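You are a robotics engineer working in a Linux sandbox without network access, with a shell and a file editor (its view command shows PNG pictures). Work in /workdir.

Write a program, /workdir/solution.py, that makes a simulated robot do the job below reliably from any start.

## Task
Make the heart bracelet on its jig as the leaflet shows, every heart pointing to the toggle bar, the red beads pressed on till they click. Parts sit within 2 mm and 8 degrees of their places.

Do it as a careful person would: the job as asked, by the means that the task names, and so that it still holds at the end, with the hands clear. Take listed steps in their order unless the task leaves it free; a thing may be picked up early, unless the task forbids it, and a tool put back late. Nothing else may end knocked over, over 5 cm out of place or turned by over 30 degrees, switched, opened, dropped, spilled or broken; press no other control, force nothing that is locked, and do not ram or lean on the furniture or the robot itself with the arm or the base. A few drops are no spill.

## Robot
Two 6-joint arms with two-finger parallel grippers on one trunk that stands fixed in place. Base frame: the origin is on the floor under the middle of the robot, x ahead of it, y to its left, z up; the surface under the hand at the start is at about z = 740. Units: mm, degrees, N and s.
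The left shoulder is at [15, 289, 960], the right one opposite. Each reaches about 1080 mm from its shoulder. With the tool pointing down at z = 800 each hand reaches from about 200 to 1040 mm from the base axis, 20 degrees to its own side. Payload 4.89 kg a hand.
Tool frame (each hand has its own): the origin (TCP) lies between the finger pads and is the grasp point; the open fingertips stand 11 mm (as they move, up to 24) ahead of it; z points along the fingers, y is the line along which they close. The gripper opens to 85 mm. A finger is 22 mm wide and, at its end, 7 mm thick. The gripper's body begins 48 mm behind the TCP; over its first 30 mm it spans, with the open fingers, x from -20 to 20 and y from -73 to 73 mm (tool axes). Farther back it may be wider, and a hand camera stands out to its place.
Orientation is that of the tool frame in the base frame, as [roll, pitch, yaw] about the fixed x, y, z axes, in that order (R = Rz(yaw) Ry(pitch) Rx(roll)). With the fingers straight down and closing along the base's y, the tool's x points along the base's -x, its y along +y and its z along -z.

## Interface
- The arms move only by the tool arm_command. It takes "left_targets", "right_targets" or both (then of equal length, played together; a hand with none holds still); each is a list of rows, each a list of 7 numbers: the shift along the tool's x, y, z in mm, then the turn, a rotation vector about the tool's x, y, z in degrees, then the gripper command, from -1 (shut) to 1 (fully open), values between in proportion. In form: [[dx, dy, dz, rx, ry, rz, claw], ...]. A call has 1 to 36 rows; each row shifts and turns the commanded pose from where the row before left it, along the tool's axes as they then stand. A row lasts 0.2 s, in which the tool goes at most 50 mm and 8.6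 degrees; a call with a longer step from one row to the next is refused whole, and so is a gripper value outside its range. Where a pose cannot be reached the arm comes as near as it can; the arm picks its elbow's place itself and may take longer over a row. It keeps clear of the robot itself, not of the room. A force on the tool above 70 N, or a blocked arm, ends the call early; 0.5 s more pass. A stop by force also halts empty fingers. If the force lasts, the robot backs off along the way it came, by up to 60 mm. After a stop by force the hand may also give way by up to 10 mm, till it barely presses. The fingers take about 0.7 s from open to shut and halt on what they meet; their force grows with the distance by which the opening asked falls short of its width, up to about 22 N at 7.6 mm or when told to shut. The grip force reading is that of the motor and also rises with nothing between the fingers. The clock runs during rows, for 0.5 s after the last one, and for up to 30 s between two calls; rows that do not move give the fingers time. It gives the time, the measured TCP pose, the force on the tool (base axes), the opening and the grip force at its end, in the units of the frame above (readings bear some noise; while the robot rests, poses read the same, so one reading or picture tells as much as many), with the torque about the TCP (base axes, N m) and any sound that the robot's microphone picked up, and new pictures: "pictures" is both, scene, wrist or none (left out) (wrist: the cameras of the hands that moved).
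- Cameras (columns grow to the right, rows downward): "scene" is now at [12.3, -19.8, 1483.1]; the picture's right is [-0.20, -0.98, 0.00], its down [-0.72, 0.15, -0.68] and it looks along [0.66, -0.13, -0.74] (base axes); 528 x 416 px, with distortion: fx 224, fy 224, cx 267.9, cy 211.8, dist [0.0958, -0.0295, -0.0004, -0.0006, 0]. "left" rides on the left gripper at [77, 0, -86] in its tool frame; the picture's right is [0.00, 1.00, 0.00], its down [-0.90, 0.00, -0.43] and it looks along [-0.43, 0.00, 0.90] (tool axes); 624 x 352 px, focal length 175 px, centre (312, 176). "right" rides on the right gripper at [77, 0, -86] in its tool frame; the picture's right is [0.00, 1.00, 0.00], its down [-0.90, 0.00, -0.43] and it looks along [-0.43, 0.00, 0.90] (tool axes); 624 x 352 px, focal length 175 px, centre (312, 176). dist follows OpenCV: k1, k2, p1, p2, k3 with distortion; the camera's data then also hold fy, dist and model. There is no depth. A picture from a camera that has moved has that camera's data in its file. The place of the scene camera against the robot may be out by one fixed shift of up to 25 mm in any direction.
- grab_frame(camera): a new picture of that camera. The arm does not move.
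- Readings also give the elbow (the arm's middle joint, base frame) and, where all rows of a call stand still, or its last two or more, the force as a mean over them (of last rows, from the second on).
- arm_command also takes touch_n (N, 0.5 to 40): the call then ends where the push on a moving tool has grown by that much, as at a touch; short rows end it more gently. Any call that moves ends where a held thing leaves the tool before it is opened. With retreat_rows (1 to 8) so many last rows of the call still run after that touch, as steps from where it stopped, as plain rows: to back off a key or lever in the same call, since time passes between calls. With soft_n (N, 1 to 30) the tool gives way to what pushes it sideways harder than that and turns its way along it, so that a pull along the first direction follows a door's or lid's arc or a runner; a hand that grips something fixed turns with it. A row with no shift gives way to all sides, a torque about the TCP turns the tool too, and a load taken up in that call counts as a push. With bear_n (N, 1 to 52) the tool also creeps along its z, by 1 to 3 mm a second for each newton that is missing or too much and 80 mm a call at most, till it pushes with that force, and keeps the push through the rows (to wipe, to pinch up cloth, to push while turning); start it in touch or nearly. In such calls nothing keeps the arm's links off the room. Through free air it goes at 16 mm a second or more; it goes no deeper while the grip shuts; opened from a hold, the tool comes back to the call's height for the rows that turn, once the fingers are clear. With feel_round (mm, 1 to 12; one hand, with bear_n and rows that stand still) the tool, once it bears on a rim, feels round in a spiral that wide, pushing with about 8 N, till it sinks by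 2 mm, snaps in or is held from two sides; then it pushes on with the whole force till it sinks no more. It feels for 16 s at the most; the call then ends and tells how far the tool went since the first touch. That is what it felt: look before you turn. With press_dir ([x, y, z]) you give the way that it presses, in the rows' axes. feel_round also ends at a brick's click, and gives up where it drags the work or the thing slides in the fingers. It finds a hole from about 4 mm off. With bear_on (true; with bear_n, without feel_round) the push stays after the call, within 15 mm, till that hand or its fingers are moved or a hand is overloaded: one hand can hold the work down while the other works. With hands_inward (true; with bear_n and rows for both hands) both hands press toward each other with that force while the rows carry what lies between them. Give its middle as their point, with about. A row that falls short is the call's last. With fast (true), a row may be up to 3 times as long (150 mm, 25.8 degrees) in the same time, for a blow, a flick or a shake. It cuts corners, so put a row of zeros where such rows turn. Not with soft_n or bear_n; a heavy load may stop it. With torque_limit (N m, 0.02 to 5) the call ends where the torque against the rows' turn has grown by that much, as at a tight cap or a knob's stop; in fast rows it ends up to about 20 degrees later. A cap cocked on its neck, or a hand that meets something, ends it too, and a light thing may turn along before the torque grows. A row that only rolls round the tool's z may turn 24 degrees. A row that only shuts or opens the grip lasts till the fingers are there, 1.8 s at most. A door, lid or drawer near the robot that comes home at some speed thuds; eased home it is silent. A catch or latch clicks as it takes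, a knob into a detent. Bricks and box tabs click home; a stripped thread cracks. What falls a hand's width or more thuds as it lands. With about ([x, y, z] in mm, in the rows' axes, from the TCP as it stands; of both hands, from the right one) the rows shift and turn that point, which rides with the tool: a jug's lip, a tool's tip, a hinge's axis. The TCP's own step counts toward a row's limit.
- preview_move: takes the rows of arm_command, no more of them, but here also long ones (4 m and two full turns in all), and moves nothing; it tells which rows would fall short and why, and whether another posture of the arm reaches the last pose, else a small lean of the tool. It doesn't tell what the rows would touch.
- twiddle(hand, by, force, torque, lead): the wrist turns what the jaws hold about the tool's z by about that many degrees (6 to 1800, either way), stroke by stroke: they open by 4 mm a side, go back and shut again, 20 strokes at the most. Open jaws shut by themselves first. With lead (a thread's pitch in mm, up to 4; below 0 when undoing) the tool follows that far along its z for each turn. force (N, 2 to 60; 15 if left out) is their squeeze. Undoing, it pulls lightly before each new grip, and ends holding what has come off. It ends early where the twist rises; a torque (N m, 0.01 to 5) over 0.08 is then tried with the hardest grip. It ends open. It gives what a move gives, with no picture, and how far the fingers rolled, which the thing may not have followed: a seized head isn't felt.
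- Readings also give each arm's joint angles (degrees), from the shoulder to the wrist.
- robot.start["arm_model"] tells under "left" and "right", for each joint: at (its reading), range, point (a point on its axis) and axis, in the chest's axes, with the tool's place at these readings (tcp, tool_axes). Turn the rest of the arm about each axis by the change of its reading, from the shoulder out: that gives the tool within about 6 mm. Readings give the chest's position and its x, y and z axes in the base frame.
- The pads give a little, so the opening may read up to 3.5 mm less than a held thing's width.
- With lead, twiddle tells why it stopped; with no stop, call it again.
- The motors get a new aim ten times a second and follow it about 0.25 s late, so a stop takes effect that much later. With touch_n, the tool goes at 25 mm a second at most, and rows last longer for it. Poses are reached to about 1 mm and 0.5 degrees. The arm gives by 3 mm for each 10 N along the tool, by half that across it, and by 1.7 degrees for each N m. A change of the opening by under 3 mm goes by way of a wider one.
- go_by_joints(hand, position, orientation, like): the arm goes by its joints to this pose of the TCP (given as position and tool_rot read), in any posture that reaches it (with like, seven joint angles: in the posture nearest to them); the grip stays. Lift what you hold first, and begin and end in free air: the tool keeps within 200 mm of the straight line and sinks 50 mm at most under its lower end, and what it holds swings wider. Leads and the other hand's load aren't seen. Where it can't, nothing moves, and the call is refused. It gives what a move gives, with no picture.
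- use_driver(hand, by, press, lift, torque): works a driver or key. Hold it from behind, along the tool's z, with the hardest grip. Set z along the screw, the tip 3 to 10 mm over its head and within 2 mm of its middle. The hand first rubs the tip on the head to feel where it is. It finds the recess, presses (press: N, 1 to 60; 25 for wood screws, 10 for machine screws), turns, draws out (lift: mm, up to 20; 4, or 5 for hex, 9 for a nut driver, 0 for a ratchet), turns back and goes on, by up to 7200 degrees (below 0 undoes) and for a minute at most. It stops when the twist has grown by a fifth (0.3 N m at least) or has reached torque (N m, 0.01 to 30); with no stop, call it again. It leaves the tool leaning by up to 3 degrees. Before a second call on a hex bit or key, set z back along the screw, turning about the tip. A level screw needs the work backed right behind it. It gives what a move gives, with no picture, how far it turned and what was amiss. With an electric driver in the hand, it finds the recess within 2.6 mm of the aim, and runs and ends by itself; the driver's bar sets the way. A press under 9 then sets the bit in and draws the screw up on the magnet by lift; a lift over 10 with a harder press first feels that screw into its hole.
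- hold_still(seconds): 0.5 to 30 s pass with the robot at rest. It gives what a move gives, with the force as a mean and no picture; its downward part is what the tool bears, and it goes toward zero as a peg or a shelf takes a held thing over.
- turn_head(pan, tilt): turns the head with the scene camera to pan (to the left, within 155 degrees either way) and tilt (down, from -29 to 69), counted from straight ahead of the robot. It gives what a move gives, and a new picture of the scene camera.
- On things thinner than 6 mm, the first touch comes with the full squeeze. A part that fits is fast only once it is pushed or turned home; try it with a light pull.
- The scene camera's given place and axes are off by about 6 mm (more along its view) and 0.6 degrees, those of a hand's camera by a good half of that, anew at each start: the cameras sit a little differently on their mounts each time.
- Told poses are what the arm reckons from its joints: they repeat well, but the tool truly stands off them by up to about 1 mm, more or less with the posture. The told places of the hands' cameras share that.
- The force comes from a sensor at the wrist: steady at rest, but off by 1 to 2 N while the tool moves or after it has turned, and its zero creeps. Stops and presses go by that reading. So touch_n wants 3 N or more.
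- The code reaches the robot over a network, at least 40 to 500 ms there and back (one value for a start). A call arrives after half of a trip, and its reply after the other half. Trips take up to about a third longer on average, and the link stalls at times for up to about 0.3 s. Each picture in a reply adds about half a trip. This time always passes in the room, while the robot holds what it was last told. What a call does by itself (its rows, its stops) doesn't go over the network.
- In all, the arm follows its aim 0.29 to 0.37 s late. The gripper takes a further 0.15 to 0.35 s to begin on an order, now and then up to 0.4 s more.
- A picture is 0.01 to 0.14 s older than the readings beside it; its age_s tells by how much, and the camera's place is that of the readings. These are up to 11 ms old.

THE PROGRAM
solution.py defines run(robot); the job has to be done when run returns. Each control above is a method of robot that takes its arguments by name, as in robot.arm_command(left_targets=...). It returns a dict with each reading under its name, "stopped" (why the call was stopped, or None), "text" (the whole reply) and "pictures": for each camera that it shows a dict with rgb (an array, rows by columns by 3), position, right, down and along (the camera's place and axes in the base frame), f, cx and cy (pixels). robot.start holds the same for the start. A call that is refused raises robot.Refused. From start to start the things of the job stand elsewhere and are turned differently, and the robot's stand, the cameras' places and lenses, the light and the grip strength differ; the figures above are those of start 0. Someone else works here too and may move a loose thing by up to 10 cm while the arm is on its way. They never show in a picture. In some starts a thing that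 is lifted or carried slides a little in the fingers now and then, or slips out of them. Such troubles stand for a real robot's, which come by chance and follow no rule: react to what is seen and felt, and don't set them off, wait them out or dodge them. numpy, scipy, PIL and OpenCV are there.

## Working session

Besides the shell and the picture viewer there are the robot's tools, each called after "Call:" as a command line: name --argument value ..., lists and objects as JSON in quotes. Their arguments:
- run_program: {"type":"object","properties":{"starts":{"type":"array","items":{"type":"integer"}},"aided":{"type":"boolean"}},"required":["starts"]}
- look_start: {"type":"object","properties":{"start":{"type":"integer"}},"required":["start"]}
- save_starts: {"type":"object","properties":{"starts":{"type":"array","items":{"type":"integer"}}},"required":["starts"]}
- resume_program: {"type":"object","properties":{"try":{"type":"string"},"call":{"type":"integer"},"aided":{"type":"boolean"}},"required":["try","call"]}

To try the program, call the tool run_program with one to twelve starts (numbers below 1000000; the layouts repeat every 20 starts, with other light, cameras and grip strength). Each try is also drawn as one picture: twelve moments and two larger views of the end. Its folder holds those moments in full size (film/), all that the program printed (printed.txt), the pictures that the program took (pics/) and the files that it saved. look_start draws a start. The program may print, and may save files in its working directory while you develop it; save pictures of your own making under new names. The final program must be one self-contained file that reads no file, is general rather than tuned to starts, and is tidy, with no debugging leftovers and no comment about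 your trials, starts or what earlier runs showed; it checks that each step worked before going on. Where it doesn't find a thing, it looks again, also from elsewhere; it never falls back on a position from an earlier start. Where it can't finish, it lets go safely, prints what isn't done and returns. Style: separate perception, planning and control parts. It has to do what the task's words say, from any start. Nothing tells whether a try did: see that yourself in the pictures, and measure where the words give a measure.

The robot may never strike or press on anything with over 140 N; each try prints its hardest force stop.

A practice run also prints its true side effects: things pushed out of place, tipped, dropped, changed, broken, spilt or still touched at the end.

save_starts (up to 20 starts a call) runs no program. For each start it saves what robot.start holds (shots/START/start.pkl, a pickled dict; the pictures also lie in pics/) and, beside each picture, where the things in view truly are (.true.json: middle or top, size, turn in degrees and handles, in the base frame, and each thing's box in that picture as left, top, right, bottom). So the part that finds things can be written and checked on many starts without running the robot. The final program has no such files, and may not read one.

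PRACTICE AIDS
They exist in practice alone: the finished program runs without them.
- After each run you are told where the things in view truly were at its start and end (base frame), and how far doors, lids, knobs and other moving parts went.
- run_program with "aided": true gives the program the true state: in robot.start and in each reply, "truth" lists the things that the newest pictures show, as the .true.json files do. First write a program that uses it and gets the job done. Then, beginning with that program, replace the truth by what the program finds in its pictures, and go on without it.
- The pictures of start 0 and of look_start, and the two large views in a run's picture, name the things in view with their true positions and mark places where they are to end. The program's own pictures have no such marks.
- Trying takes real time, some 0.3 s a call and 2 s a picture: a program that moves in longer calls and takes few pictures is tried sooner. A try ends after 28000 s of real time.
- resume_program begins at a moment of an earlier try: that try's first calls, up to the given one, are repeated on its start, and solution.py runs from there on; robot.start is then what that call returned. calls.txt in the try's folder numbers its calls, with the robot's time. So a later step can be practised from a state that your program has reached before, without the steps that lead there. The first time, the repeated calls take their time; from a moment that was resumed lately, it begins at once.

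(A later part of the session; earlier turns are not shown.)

```bash
cd /workdir; ls; ls runs | tail -20; wc -l src/*.py dev/*.py; cat dev/build.sh
```

```text
dev
pics
runs
shots
solution.py
src
start0
011_start18
011_start3
011_start4
011_start6
012_start0
012_start3
013_start0
014_start0
014_start3
014_start900001
014_start900010
015_start3
016_start3
017_start3
018_start3
019_start0
019_start21
019_start23
019_start30
020_start21
   181 src/p0_head.py
   444 src/p1_perception.py
   300 src/p2_planning.py
   517 src/p3_control.py
     8 dev/a1.py
     9 dev/a2.py
     9 dev/a3.py
    17 dev/a4.py
     7 dev/a5.py
    25 dev/a6.py
    28 dev/a7.py
    18 dev/a8.py
    55 dev/ba1.py
    66 dev/base.py
    18 dev/c1.py
    34 dev/dl.py
    17 dev/ds.py
    16 dev/e1.py
    28 dev/e2.py
    29 dev/e3.py
    32 dev/e4.py
    19 dev/e5.py
    65 dev/e6.py
    19 dev/e7.py
    17 dev/g1.py
    10 dev/j1.py
    48 dev/lg.py
    11 dev/mont.py
    23 dev/pl.py
  1442 dev/sol.py
    23 dev/t1.py
     9 dev/t10.py
    19 dev/t11.py
     6 dev/t12.py
    31 dev/t2.py
    37 dev/t3.py
    36 dev/t4.py
    11 dev/t5.py
     8 dev/t6.py
    28 dev/t7.py
     9 dev/t8.py
    13 dev/t9.py
    78 dev/tail_log.py
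   176 dev/v1.py
    19 dev/x1.py
     6 dev/x2.py
    38 dev/xj.py
    22 dev/xp.py
  4081 total
#!/bin/bash
# build.sh [tail]  -> solution.py ; also dev/sol.py for offline imports
cd /workdir; cat src/p*.py > dev/sol.py; cp dev/sol.py /tmp/solution_new.py
if [ -n "$1" ]; then for t in "$@"; do [ "$t" != final ] && cat dev/$t >> /tmp/solution_new.py; done; cp /tmp/solution_new.py solution.py; fi
```

```bash
cd /workdir; cat src/p0_head.py; cat src/p1_perception.py | head -420
```

```text
"""Make the heart bracelet on its jig, as the leaflet shows.

The file has four parts: what is known of the kit, perception, planning and control.
Lengths are in mm, angles in degrees, forces in N.
"""
import re
from dataclasses import dataclass, field, replace
from functools import cache, cached_property, partial
from itertools import product

import cv2
import numpy as np
from scipy.interpolate import CubicSpline
from scipy.ndimage import gaussian_filter1d, map_coordinates
from scipy.optimize import least_squares
from scipy.spatial.transform import Rotation

# ======================================================================================
# Geometry and the kit
# ======================================================================================

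UP = np.array([0.0, 0.0, 1.0])
LEVEL = np.array([1.0, 1.0, 0.0])
TABLE_HEIGHT = 740.0


def turn(vector):
    """The rotation matrix of a rotation vector."""
    return Rotation.from_rotvec(np.asarray(vector, float), degrees=True).as_matrix()


def wrap(angle, period=360.0):
    return (angle + period / 2) % period - period / 2


def length(vector):
    return np.linalg.norm(vector, axis=-1)


def unit(vector):
    return vector / length(vector)[..., None]


class Pose:
    """A rigid placement. Calling it takes points from its own frame to the outer one."""

    def __init__(self, position=(0, 0, 0), axes=None, yaw=0.0):
        self.position = np.array(position, float)
        self.axes = turn(UP * yaw) if axes is None else axes

    def __call__(self, points):
        return np.asarray(points, float) @ self.axes.T + self.position

    def __matmul__(self, other):
        return Pose(self(other.position), self.axes @ other.axes)

    def local(self, points):
        return (np.asarray(points, float) - self.position) @ self.axes

    def inverse(self):
        return Pose(self.local((0, 0, 0)), self.axes.T)

    def shifted(self, shift):
        return Pose(self.position + shift, self.axes)

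    @property
    def yaw(self):
        return np.degrees(np.arctan2(self.axes[1, 0], self.axes[0, 0]))

    @property
    def tilt(self):
        return np.degrees(np.arccos(np.clip(self.axes[2, 2], -1, 1)))


def strand(points, radius, z=0.0):
    """Balls (x, y, z, radius) strung along a smooth curve through points of a level plane."""
    points = np.asarray(points, float)
    way = np.r_[0, np.cumsum(length(np.diff(points, axis=0)))]
    xy = CubicSpline(way, points)(np.linspace(0, way[-1], int(way[-1] / 0.9) + 2))
    return np.c_[xy, np.full(len(xy), z), np.full(len(xy), radius)]


def hoop(x, span, radius, z=0.0):
    """Balls on a level circle of radius `span` round (x, 0)."""
    angles = np.linspace(0, 2 * np.pi, 2 * int(np.pi * span / 0.9) + 2, endpoint=False)
    return np.array([(x + span * np.cos(a), span * np.sin(a), z, radius) for a in angles])


@dataclass(frozen=True, eq=False)
class Shape:
    """A kind of part, as a union of balls."""
    name: str
    balls: np.ndarray
    rest: float                 # height of its origin over the surface that it rests on
    eyelets: tuple = ()         # x of each eyelet; parts without any are round about their z

    @property
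    def is_link(self):
        return bool(self.eyelets)

    @property
    def extent(self):
        return (length(self.balls[:, :3]) + self.balls[:, 3]).max()


WIRE = 1.1
HALF_HEART = np.array([(-12.6, 0.2), (-8.7, 4.5), (-4.7, 8.3), (-0.3, 11.5), (3.3, 13.0), (6.5, 13.4),
                       (9.8, 12.6), (12.3, 10.2), (13.3, 7.0), (12.5, 3.8), (10.3, 1.7), (7.3, 1.2),
                       (4.3, 1.3), (2.0, 2.6), (1.1, 5.0), (2.1, 7.5), (4.6, 8.5), (6.7, 7.7), (7.2, 5.7)])
HEART = Shape("heart", np.vstack([strand(HALF_HEART, WIRE), strand(HALF_HEART * (1, -1), WIRE),
                                  hoop(16, 3.6, WIRE), hoop(-16, 3.6, WIRE)]), WIRE, (16.0, -16.0))
RING = Shape("toggle ring", np.vstack([hoop(-4.1, 7.9, WIRE), hoop(9, 3.6, WIRE)]), WIRE, (9.0,))
BAR = Shape("toggle bar", np.vstack([hoop(7, 3.6, WIRE), strand([(3.4, 0), (-9, 0)], 1.3),
                                     strand([(-9.5, -10.9), (-9.5, 10.9)], WIRE),
                                     strand([(-11.1, -10.9), (-11.1, 10.9)], WIRE)]), WIRE, (7.0,))
STUD = Shape("stud", np.vstack([hoop(0, 4, 1), hoop(0, 2.3, 1),
                                [(0, 0, z, 2) for z in np.arange(1.0, 9.1)], [(0, 0, 10.8, 1.2)]]), 1.0)
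BEAD = Shape("bead", hoop(0, 1, 5), 5.0)

# The jig's frame has its origin on top of the rail between the middle pockets;
# its y runs along the rail to the end where the toggle ring goes.
POCKETS = (80.0, 48.0, 16.0, -16.0, -48.0, -80.0)
POCKET_DEPTH, POCKET_RADIUS = 2.0, 5.0
PLATE_HALF = np.array([35.0, 115.0])
TABLE_Z, BOARD_Z, HOLDER_Z, PLATE_Z = -39.0, -30.0, -18.0, -16.0
BOARD_MIDDLE, BOARD_HALF = np.array([10.0, 0.0]), np.array([150.0, 390.0])
HEART_STANDS = ((-55, 195), (-55, 255), (25, 165), (25, 225), (25, 285))
BLOCKS = np.array(                               # middle x, y, half size x, y, top
    [(*BOARD_MIDDLE, *BOARD_HALF, BOARD_Z), (0, 0, *PLATE_HALF, PLATE_Z), (0, 0, 8, 103, 0),
     (0, 95, 7, 8, 2), (0, -95, 7, 8, 2), (280, 0, 97, 210, 230),               # end steps, leaflet
     (-55, -250, 8, 105, HOLDER_Z), (25, -250, 8, 105, HOLDER_Z),               # rails of studs and beads
     (-55, 135, 15, 5, HOLDER_Z), (-55, 315, 14, 5, HOLDER_Z)]                  # stands of the links
    + [(x, y, 22, 5.5, HOLDER_Z) for x, y in HEART_STANDS])


def ground(points, margin=0.0):
    """The height of the bare kit under points of the jig's frame; `margin` widens every block."""
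    points = np.asarray(points, float)[..., None, :2]
    inside = (np.abs(points - BLOCKS[:, :2]) <= BLOCKS[:, 2:4] + margin).all(-1)
    return np.where(inside, BLOCKS[:, 4], TABLE_Z).max(-1)


@dataclass(eq=False)
class Part:
    shape: Shape
    colour: str
    pose: Pose
    score: float = 1.0

    @property
    def name(self):
        return f"{self.colour} {self.shape.name}"

    @property
    def balls(self):
        return np.c_[self.pose(self.shape.balls[:, :3]), self.shape.balls[:, 3]]

    @property
    def bottom(self):
        balls = self.balls
        return (balls[:, 2] - balls[:, 3]).min()

    @property
    def tilt(self):
        """Links are the same on both faces."""
        return abs(wrap(self.pose.tilt, 180)) if self.shape.is_link else self.pose.tilt

    def placed(self, pose):
        return replace(self, pose=pose)


# The leaflet's steps, with each part's place in the jig's frame. A heart's point is at its -x.
LEAFLET = (
    [Part(STUD, "gold", Pose((0, y, STUD.rest - POCKET_DEPTH))) for y in POCKETS]
    + [Part(HEART, colour, Pose((0, y, WIRE), yaw=90)) for colour, y in (("gold", 64), ("silver", 0), ("gold", -64))]
    + [Part(HEART, "copper", Pose((0, y, 3 * WIRE), yaw=90)) for y in (32, -32)]
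    + [Part(RING, "gold", Pose((0, POCKETS[0] + RING.eyelets[0], 3 * WIRE), yaw=-90)),
       Part(BAR, "gold", Pose((0, POCKETS[-1] - BAR.eyelets[0], 3 * WIRE), yaw=90))]
    + [Part(BEAD, "red", Pose((0, y, 4 * WIRE + BEAD.rest))) for y in POCKETS])


# ======================================================================================
# Perception
# ======================================================================================

# Colours as (log red/green, log blue/green), grey being (0, 0).
BOARD_TINT = np.array([-0.13, 0.20])
CLEAR_ROWS = 182            # the gripper never shows above this row of a hand camera's picture
POCKET_SEEN_AT = -1.6       # the height at which a pocket's light floor seems to lie
SHINE = 0.5                 # metal shows by its lit upper side, so it seems this much higher than it is


def told_pose(picture):
    axes = np.stack([picture[name] for name in ("right", "down", "along")], 1)
    return Pose(picture["position"], Rotation.from_matrix(axes).as_matrix())


class View:
    """A picture with its camera's pose and the colour maps that the finders work on."""

    def __init__(self, picture, pose):
        self.picture, self.pose = picture, pose
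        self.focal = np.array([picture["f"], picture.get("fy", picture["f"])], float)
        self.centre = np.array([picture["cx"], picture["cy"]]) - 0.5
        self.radial = picture.get("dist", (0, 0))[:2]
        self.rgb = picture["rgb"]

    def project(self, points):
        seen = self.pose.local(points)
        flat = seen[..., :2] / np.maximum(seen[..., 2:], 1.0)
        square = np.minimum((flat ** 2).sum(-1, keepdims=True), 3.0)
        return self.centre + self.focal * flat * (1 + self.radial[0] * square + self.radial[1] * square ** 2)

    def rays(self, pixels):
        flat = (pixels - self.centre) / self.focal
        return unit(np.c_[flat, np.ones(len(flat))] @ self.pose.axes.T)

    def shows(self, points, rows=CLEAR_ROWS):
        pixels = self.project(points)
        return ((pixels > 1) & (pixels < (self.rgb.shape[1] - 2, rows))).all(-1)

    def sample(self, image, points):
        pixels = self.project(points)
        return map_coordinates(image, [pixels[..., 1], pixels[..., 0]], order=3, mode="nearest")

    def from_above(self, image, frame, half, step):
        """The image laid out on the xy plane of `frame` (rows along x), and the points that it shows."""
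        x, y = (np.arange(-round(h / step), round(h / step) + 1) * step for h in half)
        points = frame(np.stack([*np.meshgrid(x, y, indexing="ij"), np.zeros((len(x), len(y)))], -1))
        pixels = self.project(points).astype(np.float32)
        return cv2.remap(image, pixels[..., 0], pixels[..., 1], cv2.INTER_LINEAR), points

    @cached_property
    def logs(self):
        return np.log(self.rgb.astype(np.float32) + 8)

    @cached_property
    def cast(self):
        """The colour cast of the picture, judged by the blue of the board."""
        tints = cv2.blur(self.logs[..., ::2] - self.logs[..., 1:2], (7, 7))[:CLEAR_ROWS:3, ::3].reshape(-1, 2)
        low, high = np.percentile(tints[:, 1], (72, 92))
        return np.median(tints[(tints[:, 1] >= low) & (tints[:, 1] <= high)], axis=0) - BOARD_TINT

    @cached_property
    def tint(self):
        return (self.logs[..., ::2] - self.logs[..., 1:2] - self.cast).astype(np.float32)

    @cached_property
    def blue(self):
        return np.clip((self.tint[..., 1] - self.tint[..., 0]) / 0.3, 0, 1)

    @cached_property
    def red(self):
        return np.clip((self.tint[..., 0] - 0.3) / 0.6, 0, 1) * np.clip(self.tint[..., 1] / 0.15 + 2, 0, 1)

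    @cached_property
    def warm(self):
        """Gold and copper."""
        return np.clip((self.tint[..., 0] - self.tint[..., 1] - 0.08) / 0.6, 0, 1) * (1 - self.red)

    @cached_property
    def wire(self):
        """Thin and bright, or warm."""
        disc = cv2.getStructuringElement(cv2.MORPH_ELLIPSE, (9, 9))
        ridge = cv2.morphologyEx(self.logs[..., 0], cv2.MORPH_TOPHAT, disc)
        return np.clip(np.clip(ridge - 0.1, 0, 1) + 0.6 * self.warm, 0, 1) * (1 - self.red)

    @cached_property
    def gold(self):
        """Warm, or so bright that the colour is washed out."""
        return np.maximum(self.warm, np.clip((self.rgb[..., 0].astype(np.float32) - 225) / 25, 0, 1) * (1 - self.red))

    def map_of(self, shape):
        return self.wire if shape.is_link else self.gold if shape is STUD else self.red


def match_turned(image, draw, angles):
    """For each place in the image the best match of a centred pattern, and the angle of that match."""
    best, turned = np.full(image.shape, -1.0), np.zeros(image.shape)
    for angle in angles:
        pattern = draw(angle).astype(np.float32)
        pad = len(pattern) // 2
        match = cv2.matchTemplate(np.pad(image, pad), pattern, cv2.TM_CCOEFF_NORMED)
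        turned[match > best] = angle
        best = np.maximum(best, match)
    return best, turned


def square_grid(reach, step, angle):
    """A square grid round the origin, in the axes of a thing that is turned by `angle`."""
    line = np.arange(-round(reach / step), round(reach / step) + 1) * step
    return np.stack(np.meshgrid(line, line, indexing="ij"), -1) @ turn(UP * angle)[:2, :2]


def find_rectangle(image, points, half, rim, step, angles):
    """The rectangle that stands out most from a rim round it: its pose and the contrast, up to 1."""
    best = (None, 0.0)
    for angle in angles:
        beyond = (np.abs(square_grid(length(half) + 1.5 * rim, step, angle)) - half).max(-1)
        inner, outer = beyond <= 0, (beyond > 0) & (beyond <= rim)
        kernel = (inner / inner.sum() - outer / outer.sum()).astype(np.float32)
        contrast = cv2.filter2D(image, -1, kernel, borderType=cv2.BORDER_CONSTANT)
        if contrast.max() > best[1]:
            best = Pose(points[np.unravel_index(contrast.argmax(), contrast.shape)], yaw=angle), contrast.max()
    return best


def find_board(view):
    """The jig's rough pose from the blue board in the head camera's picture, or None."""
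    blue = cv2.blur(view.logs[..., 2] - view.logs[..., 1], (3, 3))
    blue = np.clip((blue - np.median(blue) - 0.1) / 0.1, 0, 1)
    table = Pose((650, 0, TABLE_HEIGHT + BOARD_Z - TABLE_Z))
    image, points = view.from_above(blue, table, (550, 1000), 10)
    board, contrast = find_rectangle(image, points, BOARD_HALF, 50, 10, range(-90, 90, 5))
    return board @ Pose((*-BOARD_MIDDLE, -BOARD_Z)) if contrast > 0.3 else None


def find_plate(view, near):
    """The jig's pose from its metal plate on the blue board, seen from well above, or None."""
    image, points = view.from_above(view.blue, near @ Pose(UP * PLATE_Z), (200, 300), 2)
    image = np.where(view.shows(points), 0.5 - image, 0).astype(np.float32)
    plate, contrast = find_rectangle(image, points, PLATE_HALF, 14, 2, near.yaw + np.arange(-40, 41, 2))
    return fit_plate(view, plate @ Pose(-UP * PLATE_Z), search=12) if contrast > 0.55 else None


def fit_plate(view, jig, search=4.0):
    """The jig's pose from those upper edges of its plate that face away from the camera, or None."""
    eye = jig.local(view.pose.position)
    spots, outward = [], []
    for axis, sign in product((0, 1), (-1, 1)):
        if sign * eye[axis] < PLATE_HALF[axis]:
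            for along in np.arange(-PLATE_HALF[1 - axis] + 5, PLATE_HALF[1 - axis] - 4, 2.0):
                spots.append((*np.roll((sign * PLATE_HALF[axis], along), axis), PLATE_Z))
                outward.append(sign * np.eye(3)[axis])
    spots, outward = np.array(spots), np.array(outward)
    design = np.c_[outward[:, :2], np.cross(spots, outward)[:, 2] * np.radians(1)]
    metal = view.logs[..., 0] - 0.5 * view.blue
    for reach in (search, 2.5):
        steps = np.arange(-reach, reach, 0.1)
        profiles = view.sample(metal, jig(spots[:, None] + outward[:, None] * steps[:, None]))
        fall = -gaussian_filter1d(profiles, 6, axis=1, order=1, mode="nearest") * 10
        usable = (fall.max(1) > 0.12) & view.shows(jig(spots))
        if usable.sum() < 30:
            return None
        rows, offsets = design[usable], steps[fall.argmax(1)][usable]
        change = np.zeros(3)
        for scale in (3.0, 1.0, 0.3):
            change = least_squares(lambda c: np.r_[rows @ c - offsets, 0.05 * c], change, loss="cauchy", f_scale=scale).x
        jig = jig @ Pose((*change[:2], 0), yaw=change[2])
    agreeing = np.abs(rows @ change - offsets) < 0.5
    return jig if agreeing.sum() >= 30 else None


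def plate_is_gone(view):
    """Whether the blue board shows where the jig's plate is believed to be."""
    image, points = view.from_above(view.blue, Pose(UP * PLATE_Z), PLATE_HALF - 3, 2)
    blue = image[view.shows(points)] > 0.7
    return blue.sum() > max(40, 0.1 * len(blue))


def find_pocket(view, guess, search):
    """The pixel at the middle of the empty pocket near a point, or None."""
    grey = view.rgb.astype(np.float32).mean(2)
    image, points = view.from_above(grey, Pose(guess), (search + 7, search + 7), 0.25)
    pattern = (length(square_grid(7, 0.25, 0)) < POCKET_RADIUS).astype(np.float32)
    match = cv2.matchTemplate(image, pattern, cv2.TM_CCOEFF_NORMED)
    if match.max() < 0.75:
        return None
    middle = points[tuple(np.array(np.unravel_index(match.argmax(), match.shape)) + len(pattern) // 2)]
    angles = np.linspace(0, 2 * np.pi, 32, endpoint=False)
    spokes = np.c_[np.cos(angles), np.sin(angles), 0 * angles]
    radii = np.arange(POCKET_RADIUS - 2, POCKET_RADIUS + 2, 0.1)
    ellipse = np.c_[spokes[:, :2], np.ones(32), np.cos(2 * angles), np.sin(2 * angles)]
    for _ in range(2):
        star = middle + spokes[:, None] * radii[:, None]
        if not view.shows(star, len(grey) - 2).all():
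            return None
        fall = -gaussian_filter1d(view.sample(grey, star), 2.5, axis=1, order=1, mode="nearest")
        weight = np.clip(fall - 0.5 * fall.max(1, keepdims=True), 0, None)
        rim = (weight * radii).sum(1) / (weight.sum(1) + 1e-9)
        terms = np.linalg.lstsq(ellipse, rim, rcond=None)[0]
        middle = middle + (*terms[:2], 0)
    return view.project(middle) if np.std(ellipse @ terms - rim) < 0.2 else None


def calibrate(views, rough):
    """A hand camera's error, as a pose, and the jig's pose from pictures of the empty pockets, or None.

    The height of `rough` is taken as given.
    """
    pockets = np.array([(0, y, POCKET_SEEN_AT) for y in POCKETS])
    spread = np.array([4, 4, 4, 0.35, 0.35, 0.35, 30, 30, 0.1, 10])

    def unpack(state):
        error = Pose(state[:3], turn(state[3:6]))
        jig = rough @ Pose((*state[6:8], 0), turn((state[8], 0, state[9])))
        return error, jig, [View(view.picture, view.pose @ error) for view in views]

    def misses(state):
        _, jig, corrected = unpack(state)
        seen = [view.project(jig(pockets)) for view in corrected]
        return np.array([seen[shot][pocket] - pixel for (shot, pocket), pixel in found.items()])

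    state, found = np.zeros(10), {}
    for shot in range(len(views)):
        _, jig, corrected = unpack(state)
        for pocket, guess in enumerate(jig(pockets)):
            pixel = find_pocket(corrected[shot], guess, search=13)
            if pixel is not None:
                found[shot, pocket] = pixel
        if found:
            state = least_squares(lambda s: np.r_[misses(s).ravel() / 0.15, s / spread], state, loss="soft_l1").x
    if len(found) < 3 * len(views) or np.median(length(misses(state))) > 0.4:
        return None
    return unpack(state)[:2]


def lit(part):
    """The balls of a part where they seem to be."""
    return part.balls + (0, 0, 0 if part.shape is BEAD else SHINE, 0)


def silhouette(view, balls, margin):
    """The pixels in and round a shape's outline.

    For each: its ray, how far that passes from the shape, the nearest ball and the way from the ray to it.
    """
    middles = view.project(balls[:, :3])
    pad = 1.5 * (balls[:, 3].max() + margin) * view.focal[0] / view.pose.local(balls[0, :3])[2]
    low = np.maximum(middles.min(0) - pad, 0).astype(int)
    high = np.minimum(middles.max(0) + pad, view.rgb.shape[1::-1]).astype(int)
    pixels = np.stack(np.meshgrid(np.arange(low[0], high[0]), np.arange(low[1], high[1])), -1).reshape(-1, 2)
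    rays, centres = view.rays(pixels), balls[:, :3] - view.pose.position
    along = rays @ centres.T
    gaps = np.sqrt(np.maximum((centres ** 2).sum(1) - along ** 2, 1e-9)) - balls[:, 3]
    near = gaps.min(1, initial=np.inf) < margin
    pixels, rays, along, gaps = pixels[near], rays[near], along[near], gaps[near]
    nearest, each = gaps.argmin(1), np.arange(len(gaps))
    across = centres[nearest] - rays * along[each, nearest][:, None]
    return pixels, rays, gaps[each, nearest], balls[nearest, :3], across / (length(across)[:, None] + 1e-9)


FLAT = (10, 10, 0, 0, 0, 30)            # how freely a fit may shift along and turn about x, y, z
UPRIGHT = (10, 10, 10, 0, 0, 30)
FREE = (10, 10, 10, 15, 15, 30)


def fit_part(views, part, freedom, blurs=(1.2, 0.6, 0.0, 0.0), hidden=None):
    """Move a part till its outline lies best on the pictures. Its score tells how well, up to 1.

    `hidden(view, pixels, rays)` marks pixels in which something else may be in the way.
    """
    pose, freedom, score = part.pose, np.array(freedom, float), 0.0
    for blur in blurs:
        images = [view.map_of(part.shape) for view in views]
        images = [cv2.GaussianBlur(image, (0, 0), blur) for image in images] if blur else images
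        for _ in range(3):
            slopes, errors, matches = [], [], []
            for view, image in zip(views, images):
                soft = 0.6 * np.hypot(0.8, blur) * length(pose.position - view.pose.position) / view.focal[0]
                pixels, rays, gaps, balls, ways = silhouette(view, lit(part.placed(pose)), 1.6 + 2 * soft)
                shown = ~hidden(view, pixels, rays) if hidden else pixels[:, 1] < CLEAR_ROWS
                if shown.sum() < 30:
                    continue
                pixels, gaps, balls, ways = pixels[shown], gaps[shown], balls[shown], ways[shown]
                cover, seen = 1 / (1 + np.exp(gaps / soft)), image[pixels[:, 1], pixels[:, 0]]
                gain, floor = np.polyfit(cover, seen, 1)
                matches.append((gain * cover.std() / (seen.std() + 0.02), len(seen)))
                if gain < 0.05:
                    continue
                error = (seen - floor) / gain - cover
                trust = 1 / np.sqrt(1 + (error / 0.35) ** 2)
                motion = np.c_[ways, np.cross(balls - pose.position, ways) * np.radians(1)]
                slopes.append((-cover * (1 - cover) / soft * trust)[:, None] * motion * freedom)
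                errors.append(error * trust)
            if not slopes:
                return replace(part, score=0.0)
            slopes, errors = np.vstack(slopes), np.concatenate(errors)
            step = freedom * np.linalg.solve(slopes.T @ slopes + 2 * np.eye(6), slopes.T @ errors)
            pose = Pose(pose.position + step[:3], turn(step[3:]) @ pose.axes)
            score = np.average([match for match, _ in matches], weights=[count for _, count in matches])
    return replace(part, pose=pose, score=score)


def metal_tint(view, part):
    """The tint of a link's wire, without its glints and freed from the ground that the blur mixes in."""
    pixels, _, gaps, _, _ = silhouette(view, lit(part), 2.5)
    rgb = view.rgb[pixels[:, 1], pixels[:, 0]].astype(float)
    wire = rgb[(gaps < -0.2) & (rgb[:, 0] < 250)]
    if len(wire) < 10:
        return np.zeros(2)
    own, around = np.median(wire[wire[:, 0] >= np.median(wire[:, 0])], axis=0), np.median(rgb[gaps > 1.2], axis=0)
    logs = np.log(np.maximum(own + 0.25 * (own - around), 0) + 8)
    return logs[::2] - logs[1] - view.cast


def colour_of(views, part):
    if part.shape is not HEART:
        return "red" if part.shape is BEAD else "gold"
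    redness, blueness = np.mean([metal_tint(view, part) for view in views], axis=0)
    return "silver" if redness - blueness < 0.19 else "copper" if redness > -0.7 * blueness else "gold"


def on_ground(view, point, shape):
    """Where a part that is seen in line with a point would rest on the kit."""
    eye = view.pose.position
    for level in (0.0, PLATE_Z, HOLDER_Z, BOARD_Z, TABLE_Z):
        spot = eye + (point - eye) * (level + shape.rest - eye[2]) / (point[2] - eye[2])
        if ground(spot) >= level:
            return spot


@cache
def pattern_of(shape, angle):
    grid = square_grid(shape.extent + 3, 1.0, angle)
    gaps = (length(grid[..., None, :] - shape.balls[:, :2]) - shape.balls[:, 3]).min(-1)
    return 1 / (1 + np.exp(gaps / 0.7))


def hunches(view, shape, middle, half):
    """Poses at which a picture looks somewhat like a shape, in a level window round a point."""
    image, points = view.from_above(view.map_of(shape), Pose(middle), half, 1.0)
    beyond = (np.abs(points[..., :2] - BOARD_MIDDLE) - BOARD_HALF).max(-1)
    image = image * view.shows(points) * (beyond < (40 if shape is BEAD else 5))
    grain = 0.08 * (np.indices(image.shape).sum(0) % 2)                 # keeps blank ground from matching
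    angles = range(0, 360, 8) if shape.is_link else [0]
    match, angle = match_turned((image + grain).astype(np.float32), partial(pattern_of, shape), angles)
    peaks = map(tuple, np.argwhere((match > 0.4) & (match == cv2.dilate(match, np.ones((9, 9))))))
    peaks = sorted(peaks, key=lambda peak: -match[peak])[:10 if shape.is_link else 25]
    return [Pose(on_ground(view, points[peak], shape), yaw=angle[peak]) for peak in peaks]


def explains(view, part, other):
    """Whether a part covers most of another in the picture, so that the other is but a piece of it."""
    if other.shape is BEAD and part.shape is not BEAD:
        return False
    if part.shape.is_link and other.shape.is_link and length(part.pose.position - other.pose.position) < 11:
        return True
    own, others = view.project(part.balls[:, :3]), view.project(other.balls[:, :3])
    return np.mean(length(others[:, None] - own).min(1) < (3.5 if other.shape.is_link else 6.0)) > 0.65


def spot_parts(view, middle, half, seated):
    """The loose parts that one picture shows in a window round a point of the board."""
    levels = [HOLDER_Z - 3] + [0.0] * bool((np.abs(middle[:2]) < np.add(half, PLATE_HALF)).all())
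    found = []
    for shapes in ((HEART,), (BAR, RING), (BEAD,), (STUD,)):
        guesses = [Part(shape, "", pose) for shape, level in product(shapes, levels)
                   for pose in hunches(view, shape, (*middle[:2], level), half)]
        fits = [fit_part([view], guess, FLAT, blurs=(1.2, 0.5)) for guess in guesses
                if not any(explains(view, other, guess) for other in seated + found)]
        for part in sorted(fits, key=lambda fit: -fit.score):
            if part.score > (0.5 if part.shape is HEART else 0.57) and not any(explains(view, other, part) for other in seated + found):
                found.append(replace(part, colour=colour_of([view], part)))
    return found


def examine(views, guess):
    """A part's pose in space from pictures taken side by side; set level if it rests on a level."""
    def refit(pose, freedom, **options):
        return fit_part(views, guess.placed(pose), freedom, **options)

    start = refit(guess.pose, UPRIGHT, blurs=(2.0, 1.2))
    free = refit(start.pose, FREE)
    if free.score < (0.7 if guess.shape.is_link else 0.85):
        tip = 25 if guess.shape.is_link else 100
        leans = [turn(turn(UP * yaw)[:, 0] * tip) for yaw in range(0, 360, 45)]
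        tries = [refit(Pose(start.pose.position, lean @ start.pose.axes), FREE, blurs=(1.2, 0.6)) for lean in leans]
        other = refit(max(tries, key=lambda fit: fit.score).pose, FREE, blurs=(0.6, 0.0))
        free = other if other.score > free.score + 0.02 else free
    if free.pose.tilt > (6 if guess.shape.is_link else 11) and guess.shape is not BEAD:
        return free
    level = refit(Pose(free.pose.position, yaw=free.pose.yaw), UPRIGHT, blurs=(0.0,))
    x, y, z = level.pose.position
    floors = [ground((x, y)), ground((x, y), margin=guess.shape.extent / 2)]
    if guess.shape is STUD and floors[0] in (0, HOLDER_Z):
        floors.append(floors[0] - POCKET_DEPTH)
    elif guess.shape is not STUD and floors[0] >= 0:
        floors += [0, 2 * WIRE, 4 * WIRE]
    rest = min(np.add(floors, guess.shape.rest), key=lambda height: abs(height - z))
    if abs(rest - z) < 2.2:
        level = refit(Pose((x, y, rest), level.pose.axes), FLAT, blurs=(0.0,))
    return level


def fit_held(view, part, tool, opening):
    """The pose of a level part between the fingers, at the height at which it is believed to be."""
    def behind_fingers(view, pixels, rays):
        reach = (part.pose.position[2] - view.pose.position[2]) / rays[:, 2:]
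        return np.abs(tool.local(view.pose.position + rays * reach)[:, 1]) > opening / 2 - 0.3

    return fit_part([view], part, FLAT, hidden=behind_fingers)


def jig_error(view, seated):
    """Where the jig is in its own supposed frame, from its empty pockets and the seated parts, or None."""
    pairs = []
    for part in uncovered(seated):
        if view.shows(part.pose.position):
            fit = fit_part([view], part, FLAT)
            pairs += [(part.pose.position, fit.pose.position)] * bool(fit.score > 0.55)
```

```bash
cd /workdir; sed -n 420,444p src/p1_perception.py; cat src/p2_planning.py
```

```text
            pairs += [(part.pose.position, fit.pose.position)] * bool(fit.score > 0.55)
    for y in POCKETS[sum(part.shape is STUD for part in seated):]:
        pocket = np.array([0, y, POCKET_SEEN_AT])
        pixel = find_pocket(view, pocket, search=4)
        if pixel is not None:
            ray = view.rays(pixel[None])[0]
            pairs.append((pocket, view.pose.position + ray * (pocket[2] - view.pose.position[2]) / ray[2]))
    if len(pairs) < 3:
        return None
    supposed, seen = np.array(pairs).transpose(1, 0, 2)

    def misses(state):
        return (Pose((*state[:2], 0), yaw=state[2])(supposed) - seen)[:, :2].ravel()

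    state = least_squares(misses, np.zeros(3), loss="cauchy", f_scale=0.4).x
    return Pose((*state[:2], 0), yaw=state[2]) if np.median(np.abs(misses(state))) < 0.5 else None


def uncovered(seated):
    """The seated parts without the studs that have something on them."""
    covers = [part.pose((x, 0, 0)) for part in seated for x in part.shape.eyelets]
    return [part for part in seated if part.shape is not STUD
            or all(length((cover - part.pose.position)[:2]) > 5 for cover in covers)]


# ======================================================================================
# Planning (in the jig's frame)
# ======================================================================================

PAD_HALF, FINGER_THICKNESS, FULL_OPENING = 11.0, 7.5, 85.0
TRAVEL_Z = 21.0                 # the fingertips travel at this height, over everything on the board
EYE_Z = 136.0                   # the camera's height for a close look
SURVEY_Z = 175.0                # and for a search
SURVEY_HALF = (85.0, 135.0)     # the window that one picture of a search covers
NEAR_LANE, FAR_LANE = -95.0, 78.0   # strips of bare board along which parts are carried
POST_TOP = 11.0
BEVEL = 2.3                     # the pads grip only from so far behind the fingertips
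LEANS = (0, 12, -12, 25, -25, 38, -40, 46, -55)         # the camera allows no more than the last but one


def tool_axes(yaw, lean=0.0):
    """Fingers down and closing along y at yaw 0; a lean above 0 points them away from the camera's side."""
    return turn(UP * yaw) @ turn((0, -lean, 0)) @ np.diag([-1.0, 1.0, -1.0])


def yaw_and_lean(tool):
    closing, along = tool.axes[:, 1], tool.axes[:, 2]
    yaw = np.degrees(np.arctan2(-closing[0], closing[1]))
    return np.array([yaw, np.degrees(np.arctan2(along @ turn(UP * yaw)[:, 0], -along[2]))])


def between(start, end, share):
    """A tool pose on the way from one to another; yaw and lean change evenly."""
    angles = yaw_and_lean(start)
    swing = tool_axes(*angles + share * (yaw_and_lean(end) - angles)) @ tool_axes(*angles).T
    return Pose(start.position + share * (end.position - start.position), swing @ start.axes)


def tip_ahead(opening):
    """How far the fingertips stand ahead of the TCP."""
    return np.sqrt(57.5 ** 2 - (opening / 2 - 5.5) ** 2) - 33.5


def raised(tool, height=TRAVEL_Z, held=None):
    """The tool moved straight up or down till its fingertips, and a part held in its frame, just clear a height."""
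    lowest = tool([(x, 0, tip_ahead(11)) for x in (-PAD_HALF, PAD_HALF)])[:, 2].min()
    if held:
        lowest = min(lowest, held.placed(tool @ held.pose).bottom)
    return tool.shifted(UP * (height - lowest))


class Reach:
    """Tells from the arm's model which tool poses (base frame) it reaches with its elbow still bent."""

    def __init__(self, start, side):
        model = start["arm_model"][side]
        points, axes = np.array(model["point"]), np.array(model["axis"])

        def off_axis(point, joint):
            return length(np.cross(point - points[joint], axes[joint]))

        self.shoulder = np.array(start["chest position"]) + points[0] @ np.array(start["chest axes"])
        self.span = off_axis(points[3], 1) + off_axis(points[4], 3) - 16
        self.wrist = off_axis(points[6], 4) ** 2 - off_axis(points[6], 5) ** 2
        self.wrist = np.sqrt(max(self.wrist, 0))
        self.hand = off_axis(np.array(model["tcp"]), 5)

    def spare(self, tool):
        """How much farther the arm could stretch; below 0 if the pose is out of its reach."""
        out = tool((0, 0, -self.hand)) - self.shoulder
        if abs(yaw_and_lean(tool)[0] - np.degrees(np.arctan2(out[1], out[0]))) > 160:
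            return -1.0
        link = unit(np.cross(tool.axes[:, 2], np.cross(UP, out)))
        return self.span - length(out - self.wrist * link)


def grid_of(*lines):
    return np.array(list(product(*lines)), float)


@cache
def hand_points(width, opening):
    """Points (tool frame) on the hand while its fingers go from one opening to the other."""
    tip, back = tip_ahead(width), opening / 2 + FINGER_THICKNESS
    sweep = np.linspace(width / 2, back, 7)
    half = np.vstack([grid_of(np.linspace(-PAD_HALF, PAD_HALF, 12), sweep, [tip]),
                      grid_of([-PAD_HALF, PAD_HALF], sweep, tip - np.array([5, 10, 20, 35])),
                      grid_of([-13, 0, 13], back + np.array([4, 8, 12]), [tip - 17, tip - 35]),
                      grid_of([-20, 20], range(0, 74, 18), [-48, -78]),
                      grid_of([-50, 50], [0, 25, 50], [-110, -160, -210, -290]),
                      grid_of([60, 100], [0, 25], [-70])])
    return np.vstack([half, half * (1, -1, 1)])


def clearance(tool, width, opening, others):
    """How high the hand stands over the kit and the other parts, at its closest."""
    points = tool(hand_points(round(width, 1), round(opening, 1)))
    gap = (points[:, 2] - ground(points, margin=0.7)).min()
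    points = points[points[:, 2] < TRAVEL_Z + 10]
    for part in others:
        near = points[np.abs(points - part.pose.position)[:, :2].max(1) < part.shape.extent + 2]
        if len(near):
            balls = part.balls
            over = length(near[:, None, :2] - balls[:, :2]) < balls[:, 3] + 1.2
            gap = np.where(over, near[:, 2:] - balls[:, 2] - balls[:, 3] - 0.5, np.inf).min(initial=gap)
    return gap


@dataclass
class Grip:
    tool: Pose
    width: float                # of the part between the pads
    opening: float              # of the fingers on their way in and out
    bite: float                 # how far the fingertips reach past the contacts
    overlap: float              # and how far the pads' sides do
    skew: float                 # how far the two contacts are from lying opposite, as a slope
    on_floor: bool              # whether the fingertips must come down on the ground first

    def resembles(self, other):
        return (np.abs(yaw_and_lean(self.tool) - yaw_and_lean(other.tool)) < (20, 10)).all()


def is_upright(part):
    return part.tilt < 1


def grips_on(part, yaw, lean, offsets, gaps, others):
    """The grips at a yaw and lean, with the part `offsets` off the pads' middle and `gaps` spare on each side."""
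    balls, axes = part.balls, tool_axes(yaw, lean)
    if part.shape is STUD and part.tilt < 50:
        balls = balls[np.isin(STUD.balls[:, 2], (7, 8, 9))]
    local = balls[:, :3] @ axes
    sides = [sign * local[:, 1] + balls[:, 3] for sign in (1, -1)]
    contacts = np.array([local[side > side.max() - 0.15].mean(0) for side in sides])
    width = sides[0].max() + sides[1].max()
    skew = length((contacts[0] - contacts[1])[::2]) / width
    depth = contacts[:, 2].max() + (3.4 if part.shape is BEAD else 3.8) - tip_ahead(width)
    for gap, offset in product(gaps, offsets) if skew < 0.35 else ():
        tool = Pose(axes @ (contacts[:, 0].mean() - offset, (sides[0].max() - sides[1].max()) / 2, depth), axes)
        room = clearance(tool, width, width + 2 * gap, others)
        tool = tool.shifted(UP * max(0.0, -room))
        across, _, along = tool.local(contacts @ axes.T).T
        bite, overlap = tip_ahead(width) - along.max(), PAD_HALF - np.abs(across).max()
        if bite > BEVEL and overlap > -1.4:
            yield Grip(tool, width, width + 2 * gap, bite, overlap, skew, room < 0.8)


def tool_at_goal(part, goal, tool):
    """Where the tool must be for the part that it holds to be at its goal."""
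    if part.shape.is_link:
        return goal.pose @ part.pose.inverse() @ tool
    return tool.shifted(goal.pose.position - part.pose.position)


def by_nearness(arms, point):
    return sorted(arms, key=lambda arm: length(arm.jig(point) - arm.reach.shoulder))


def plan_direct(part, goal, arms, others, failed):
    """An arm and a grip with which the part can go straight to its goal, or None."""
    if not is_upright(part) or ground(part.pose.position, margin=part.shape.extent / 2) >= 0:
        return None
    if part.shape.is_link:
        yaws = sorted([wrap(part.pose.yaw), wrap(part.pose.yaw + 180)], key=abs)
    else:
        yaws = sorted(range(-90, 91, 15), key=abs)
    offsets = {STUD: (6, 0, -6, 8, -8), BEAD: (3, 0, -3, 7, -7)}.get(part.shape, (0, 4, -4, 7, -7))
    for lean, gap, arm, yaw in product((0, 8, -8, 15, -15), (4.5, 2.5), by_nearness(arms, part.pose.position), yaws):
        if not arm.reaches(Pose(part.pose.position + UP * 22, tool_axes(yaw, lean)), margin=-15):
            continue
        for grip in grips_on(part, yaw, lean, offsets, [gap], others):
            at_goal = tool_at_goal(part, goal, grip.tool)
            if (grip.skew < 0.1 and grip.bite > 3 and grip.overlap > 2.5 and sum(map(grip.resembles, failed)) < 2
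                    and all(arm.reaches(pose) for tool in (grip.tool, at_goal) for pose in (tool, raised(tool)))
                    and clearance(at_goal, grip.width, grip.opening, others) > 0.3):
                return arm, grip
    return None


def in_hand(part, tool):
    return part.placed(tool.inverse() @ part.pose)


def leaned(held, lean):
    """A held part with the tool at the origin, at yaw 0 and a lean."""
    return held.placed(Pose(axes=tool_axes(0, lean)) @ held.pose)


def plan_any_grip(part, arms, others, failed):
    """An arm and the surest grip with which an awkwardly lying part can be set down better, or None.

    A link that lies flat is too low for the pads, except for their corners when the hand leans far.
    """
    def doubt(grip):
        yaw, lean = yaw_and_lean(grip.tool)
        tilt = min(leaned(in_hand(part, grip.tool), other).tilt for other in (lean, min(LEANS), max(LEANS), 25, 0, -25))
        return (12 * grip.skew - min(grip.bite, 3.5) - min(grip.overlap, 4) / 2 - (grip.opening - grip.width) / 10
                + max(tilt, 15) / (60 if part.shape.is_link else 12) + abs(yaw) / 300 + abs(lean) / 150
                + 3 * sum(map(grip.resembles, failed)))

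    step = 15 if part.shape is BEAD or part.shape is STUD and is_upright(part) else 4
    grips = [grip for lean, yaw in product(LEANS, range(-150, 151, step))
             for grip in grips_on(part, yaw, lean, np.array([0, 5, 8, -7, 10.5]) * (np.sign(lean) or 1), (4.5, 2), others)
             if grip.overlap > 1.5 or abs(lean) > 45]
    best = (np.inf, None)
    options = [(arm, grip) for grip, arm in product(sorted(grips, key=doubt), by_nearness(arms, part.pose.position))
               if arm.reaches(grip.tool) and arm.reaches(raised(grip.tool))]
    for arm, grip in options[:30]:
        if doubt(grip) < best[0]:
            drawback = plan_put_down(arm, grip.tool, in_hand(part, grip.tool), grip.width, others)[0]
            best = min(best, (doubt(grip) + round(drawback / 2), (arm, grip)), key=lambda option: option[0])
    return best[1]


def plan_put_down(arm, tool, held, width, others):
    """How to set a held part down where it is easy to grip: upright, and a link on a free stand.

    Returns a measure of what falls short of that, and the tool's poses on the way.
    """
    yaw, lean = yaw_and_lean(tool)
    options = []
    for new_lean in {*LEANS, round(lean)}:
        part = leaned(held, new_lean)
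        places = [((NEAR_LANE, y, BOARD_Z), new_yaw, 4.0 * part.shape.is_link)
                  for y, new_yaw in product((0, 45, -45, 90, -90), (90, -90, 0))]
        if part.shape.is_link and part.tilt < 10:
            places += [((x, y, HOLDER_Z), wrap(facing - part.pose.yaw), 0.0)
                       for (x, y), facing in product(HEART_STANDS, (0, 180))]
        for spot, new_yaw, drawback in places:
            room = min([22] + [length((other.pose.position - spot)[:2]) - other.shape.extent for other in others])
            end = Pose(spot - turn(UP * new_yaw) @ (*part.pose.position[:2], part.bottom), tool_axes(new_yaw, new_lean))
            effort = abs(new_lean - lean) / 400 + abs(new_yaw - yaw) / 600 + length(end.position - tool.position) / 1500
            options.append((drawback + max(part.tilt - 15, 0) / 12 + 22 - room + effort, end))
    for drawback, end in sorted(options, key=lambda option: option[0]):
        route = [raised(pose, TRAVEL_Z + 4, held) for pose in (tool, end)]
        on_the_way = (between(*route, share) for share in (0.25, 0.5, 0.75, 1))
        if arm.reaches(end) and all(arm.reaches(pose) and clearance(pose, 0, 40, []) > 5 for pose in on_the_way):
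            fall = max(0.0, -clearance(end, width, width + 12, others))
            if fall < (20 if held.shape is STUD else 9):
                return drawback, [*route, end.shifted(UP * fall)]
    return 100.0, [raised(tool), raised(tool).shifted(-UP * 9)]


def carry_route(arm, part, start, end):
    """Tool poses at travel height from beside a part to beside its goal, along a strip of bare board."""
    for lane in (FAR_LANE, NEAR_LANE):
        route = [raised(Pose((lane, *tool.position[1:]), tool.axes)) for tool in (start, end)]
        if lane == NEAR_LANE or part.shape.is_link and start.position[0] > 10 and all(map(arm.reaches, route)):
            return route


def viewpoint(arm, point, eye_z, aside=0.0):
    """A tool pose from which the arm's camera has a clear view of a point, or None."""
    for lean in (0, 10, 20, 30):
        back = (eye_z - point[2]) * np.tan(np.radians(7 + lean))
        axes = tool_axes(0, lean)
        tool = Pose((point[0] - back, point[1] + aside, eye_z) - axes @ arm.mount.position, axes)
        if arm.reaches(tool) and clearance(tool, 0, FULL_OPENING, []) > 10:
            return tool
    return None


def calibration_poses(arm):
    """Tool poses that show the pockets from three sides, drawn in where the arm is too short."""
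    inward = unit(arm.jig.local(arm.reach.shoulder) * LEVEL)
    for yaw, ahead in ((0, 60), (0, 0), (90, 0), (90, 50), (-90, 50), (-90, 0)):
        tool = Pose(turn(UP * yaw) @ (ahead, 0, 43), tool_axes(yaw))
        yield from [pose for pose in (tool.shifted(inward * way) for way in range(0, 90, 10))
                    if arm.reaches(pose, margin=5)][:1]


def search_points(near):
    """The middles of windows that together cover the board, the nearest to a point first."""
    points = grid_of((-15, -80, 85), (0, -250, 250, -125, 125, -330, 330), [HOLDER_Z])
    return [np.r_[near[:2], HOLDER_Z]] + sorted(points, key=lambda point: length((point - near)[:2] * (1.5, 1)))


def will_do(part, goal):
    """Whether a part is of the kind that a step needs. Only hearts come in several colours."""
    return part.shape is goal.shape and (part.colour == goal.colour or goal.shape is not HEART)


def pins(part):
    """The points at which a part meets the line of a stud."""
    return part.pose([(x, 0, 0) for x in part.shape.eyelets or (0,)])


def drift(part, before):
    """How far the holes of a part are, seen from above, from where they were."""
    return length((pins(part) - pins(before)) * LEVEL).max()


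def is_buried(goal, seated):
    """Whether a seated part has another on top of it."""
    return any(length((pins(other)[:, None] - pins(goal)) * LEVEL).min() < 5
               for other in seated if other.pose.position[2] > goal.pose.position[2] + 1)


def sits_at(part, goal):
    """Whether a part is at its goal, with room to spare within the job's tolerance."""
    shift = part.pose.position - goal.pose.position
    askew = abs(wrap(part.pose.yaw - goal.pose.yaw)) if part.shape.is_link else 0
    return is_upright(part) and length(shift[:2]) < 1.6 and abs(shift[2]) < 1.5 and askew < 6.5
```

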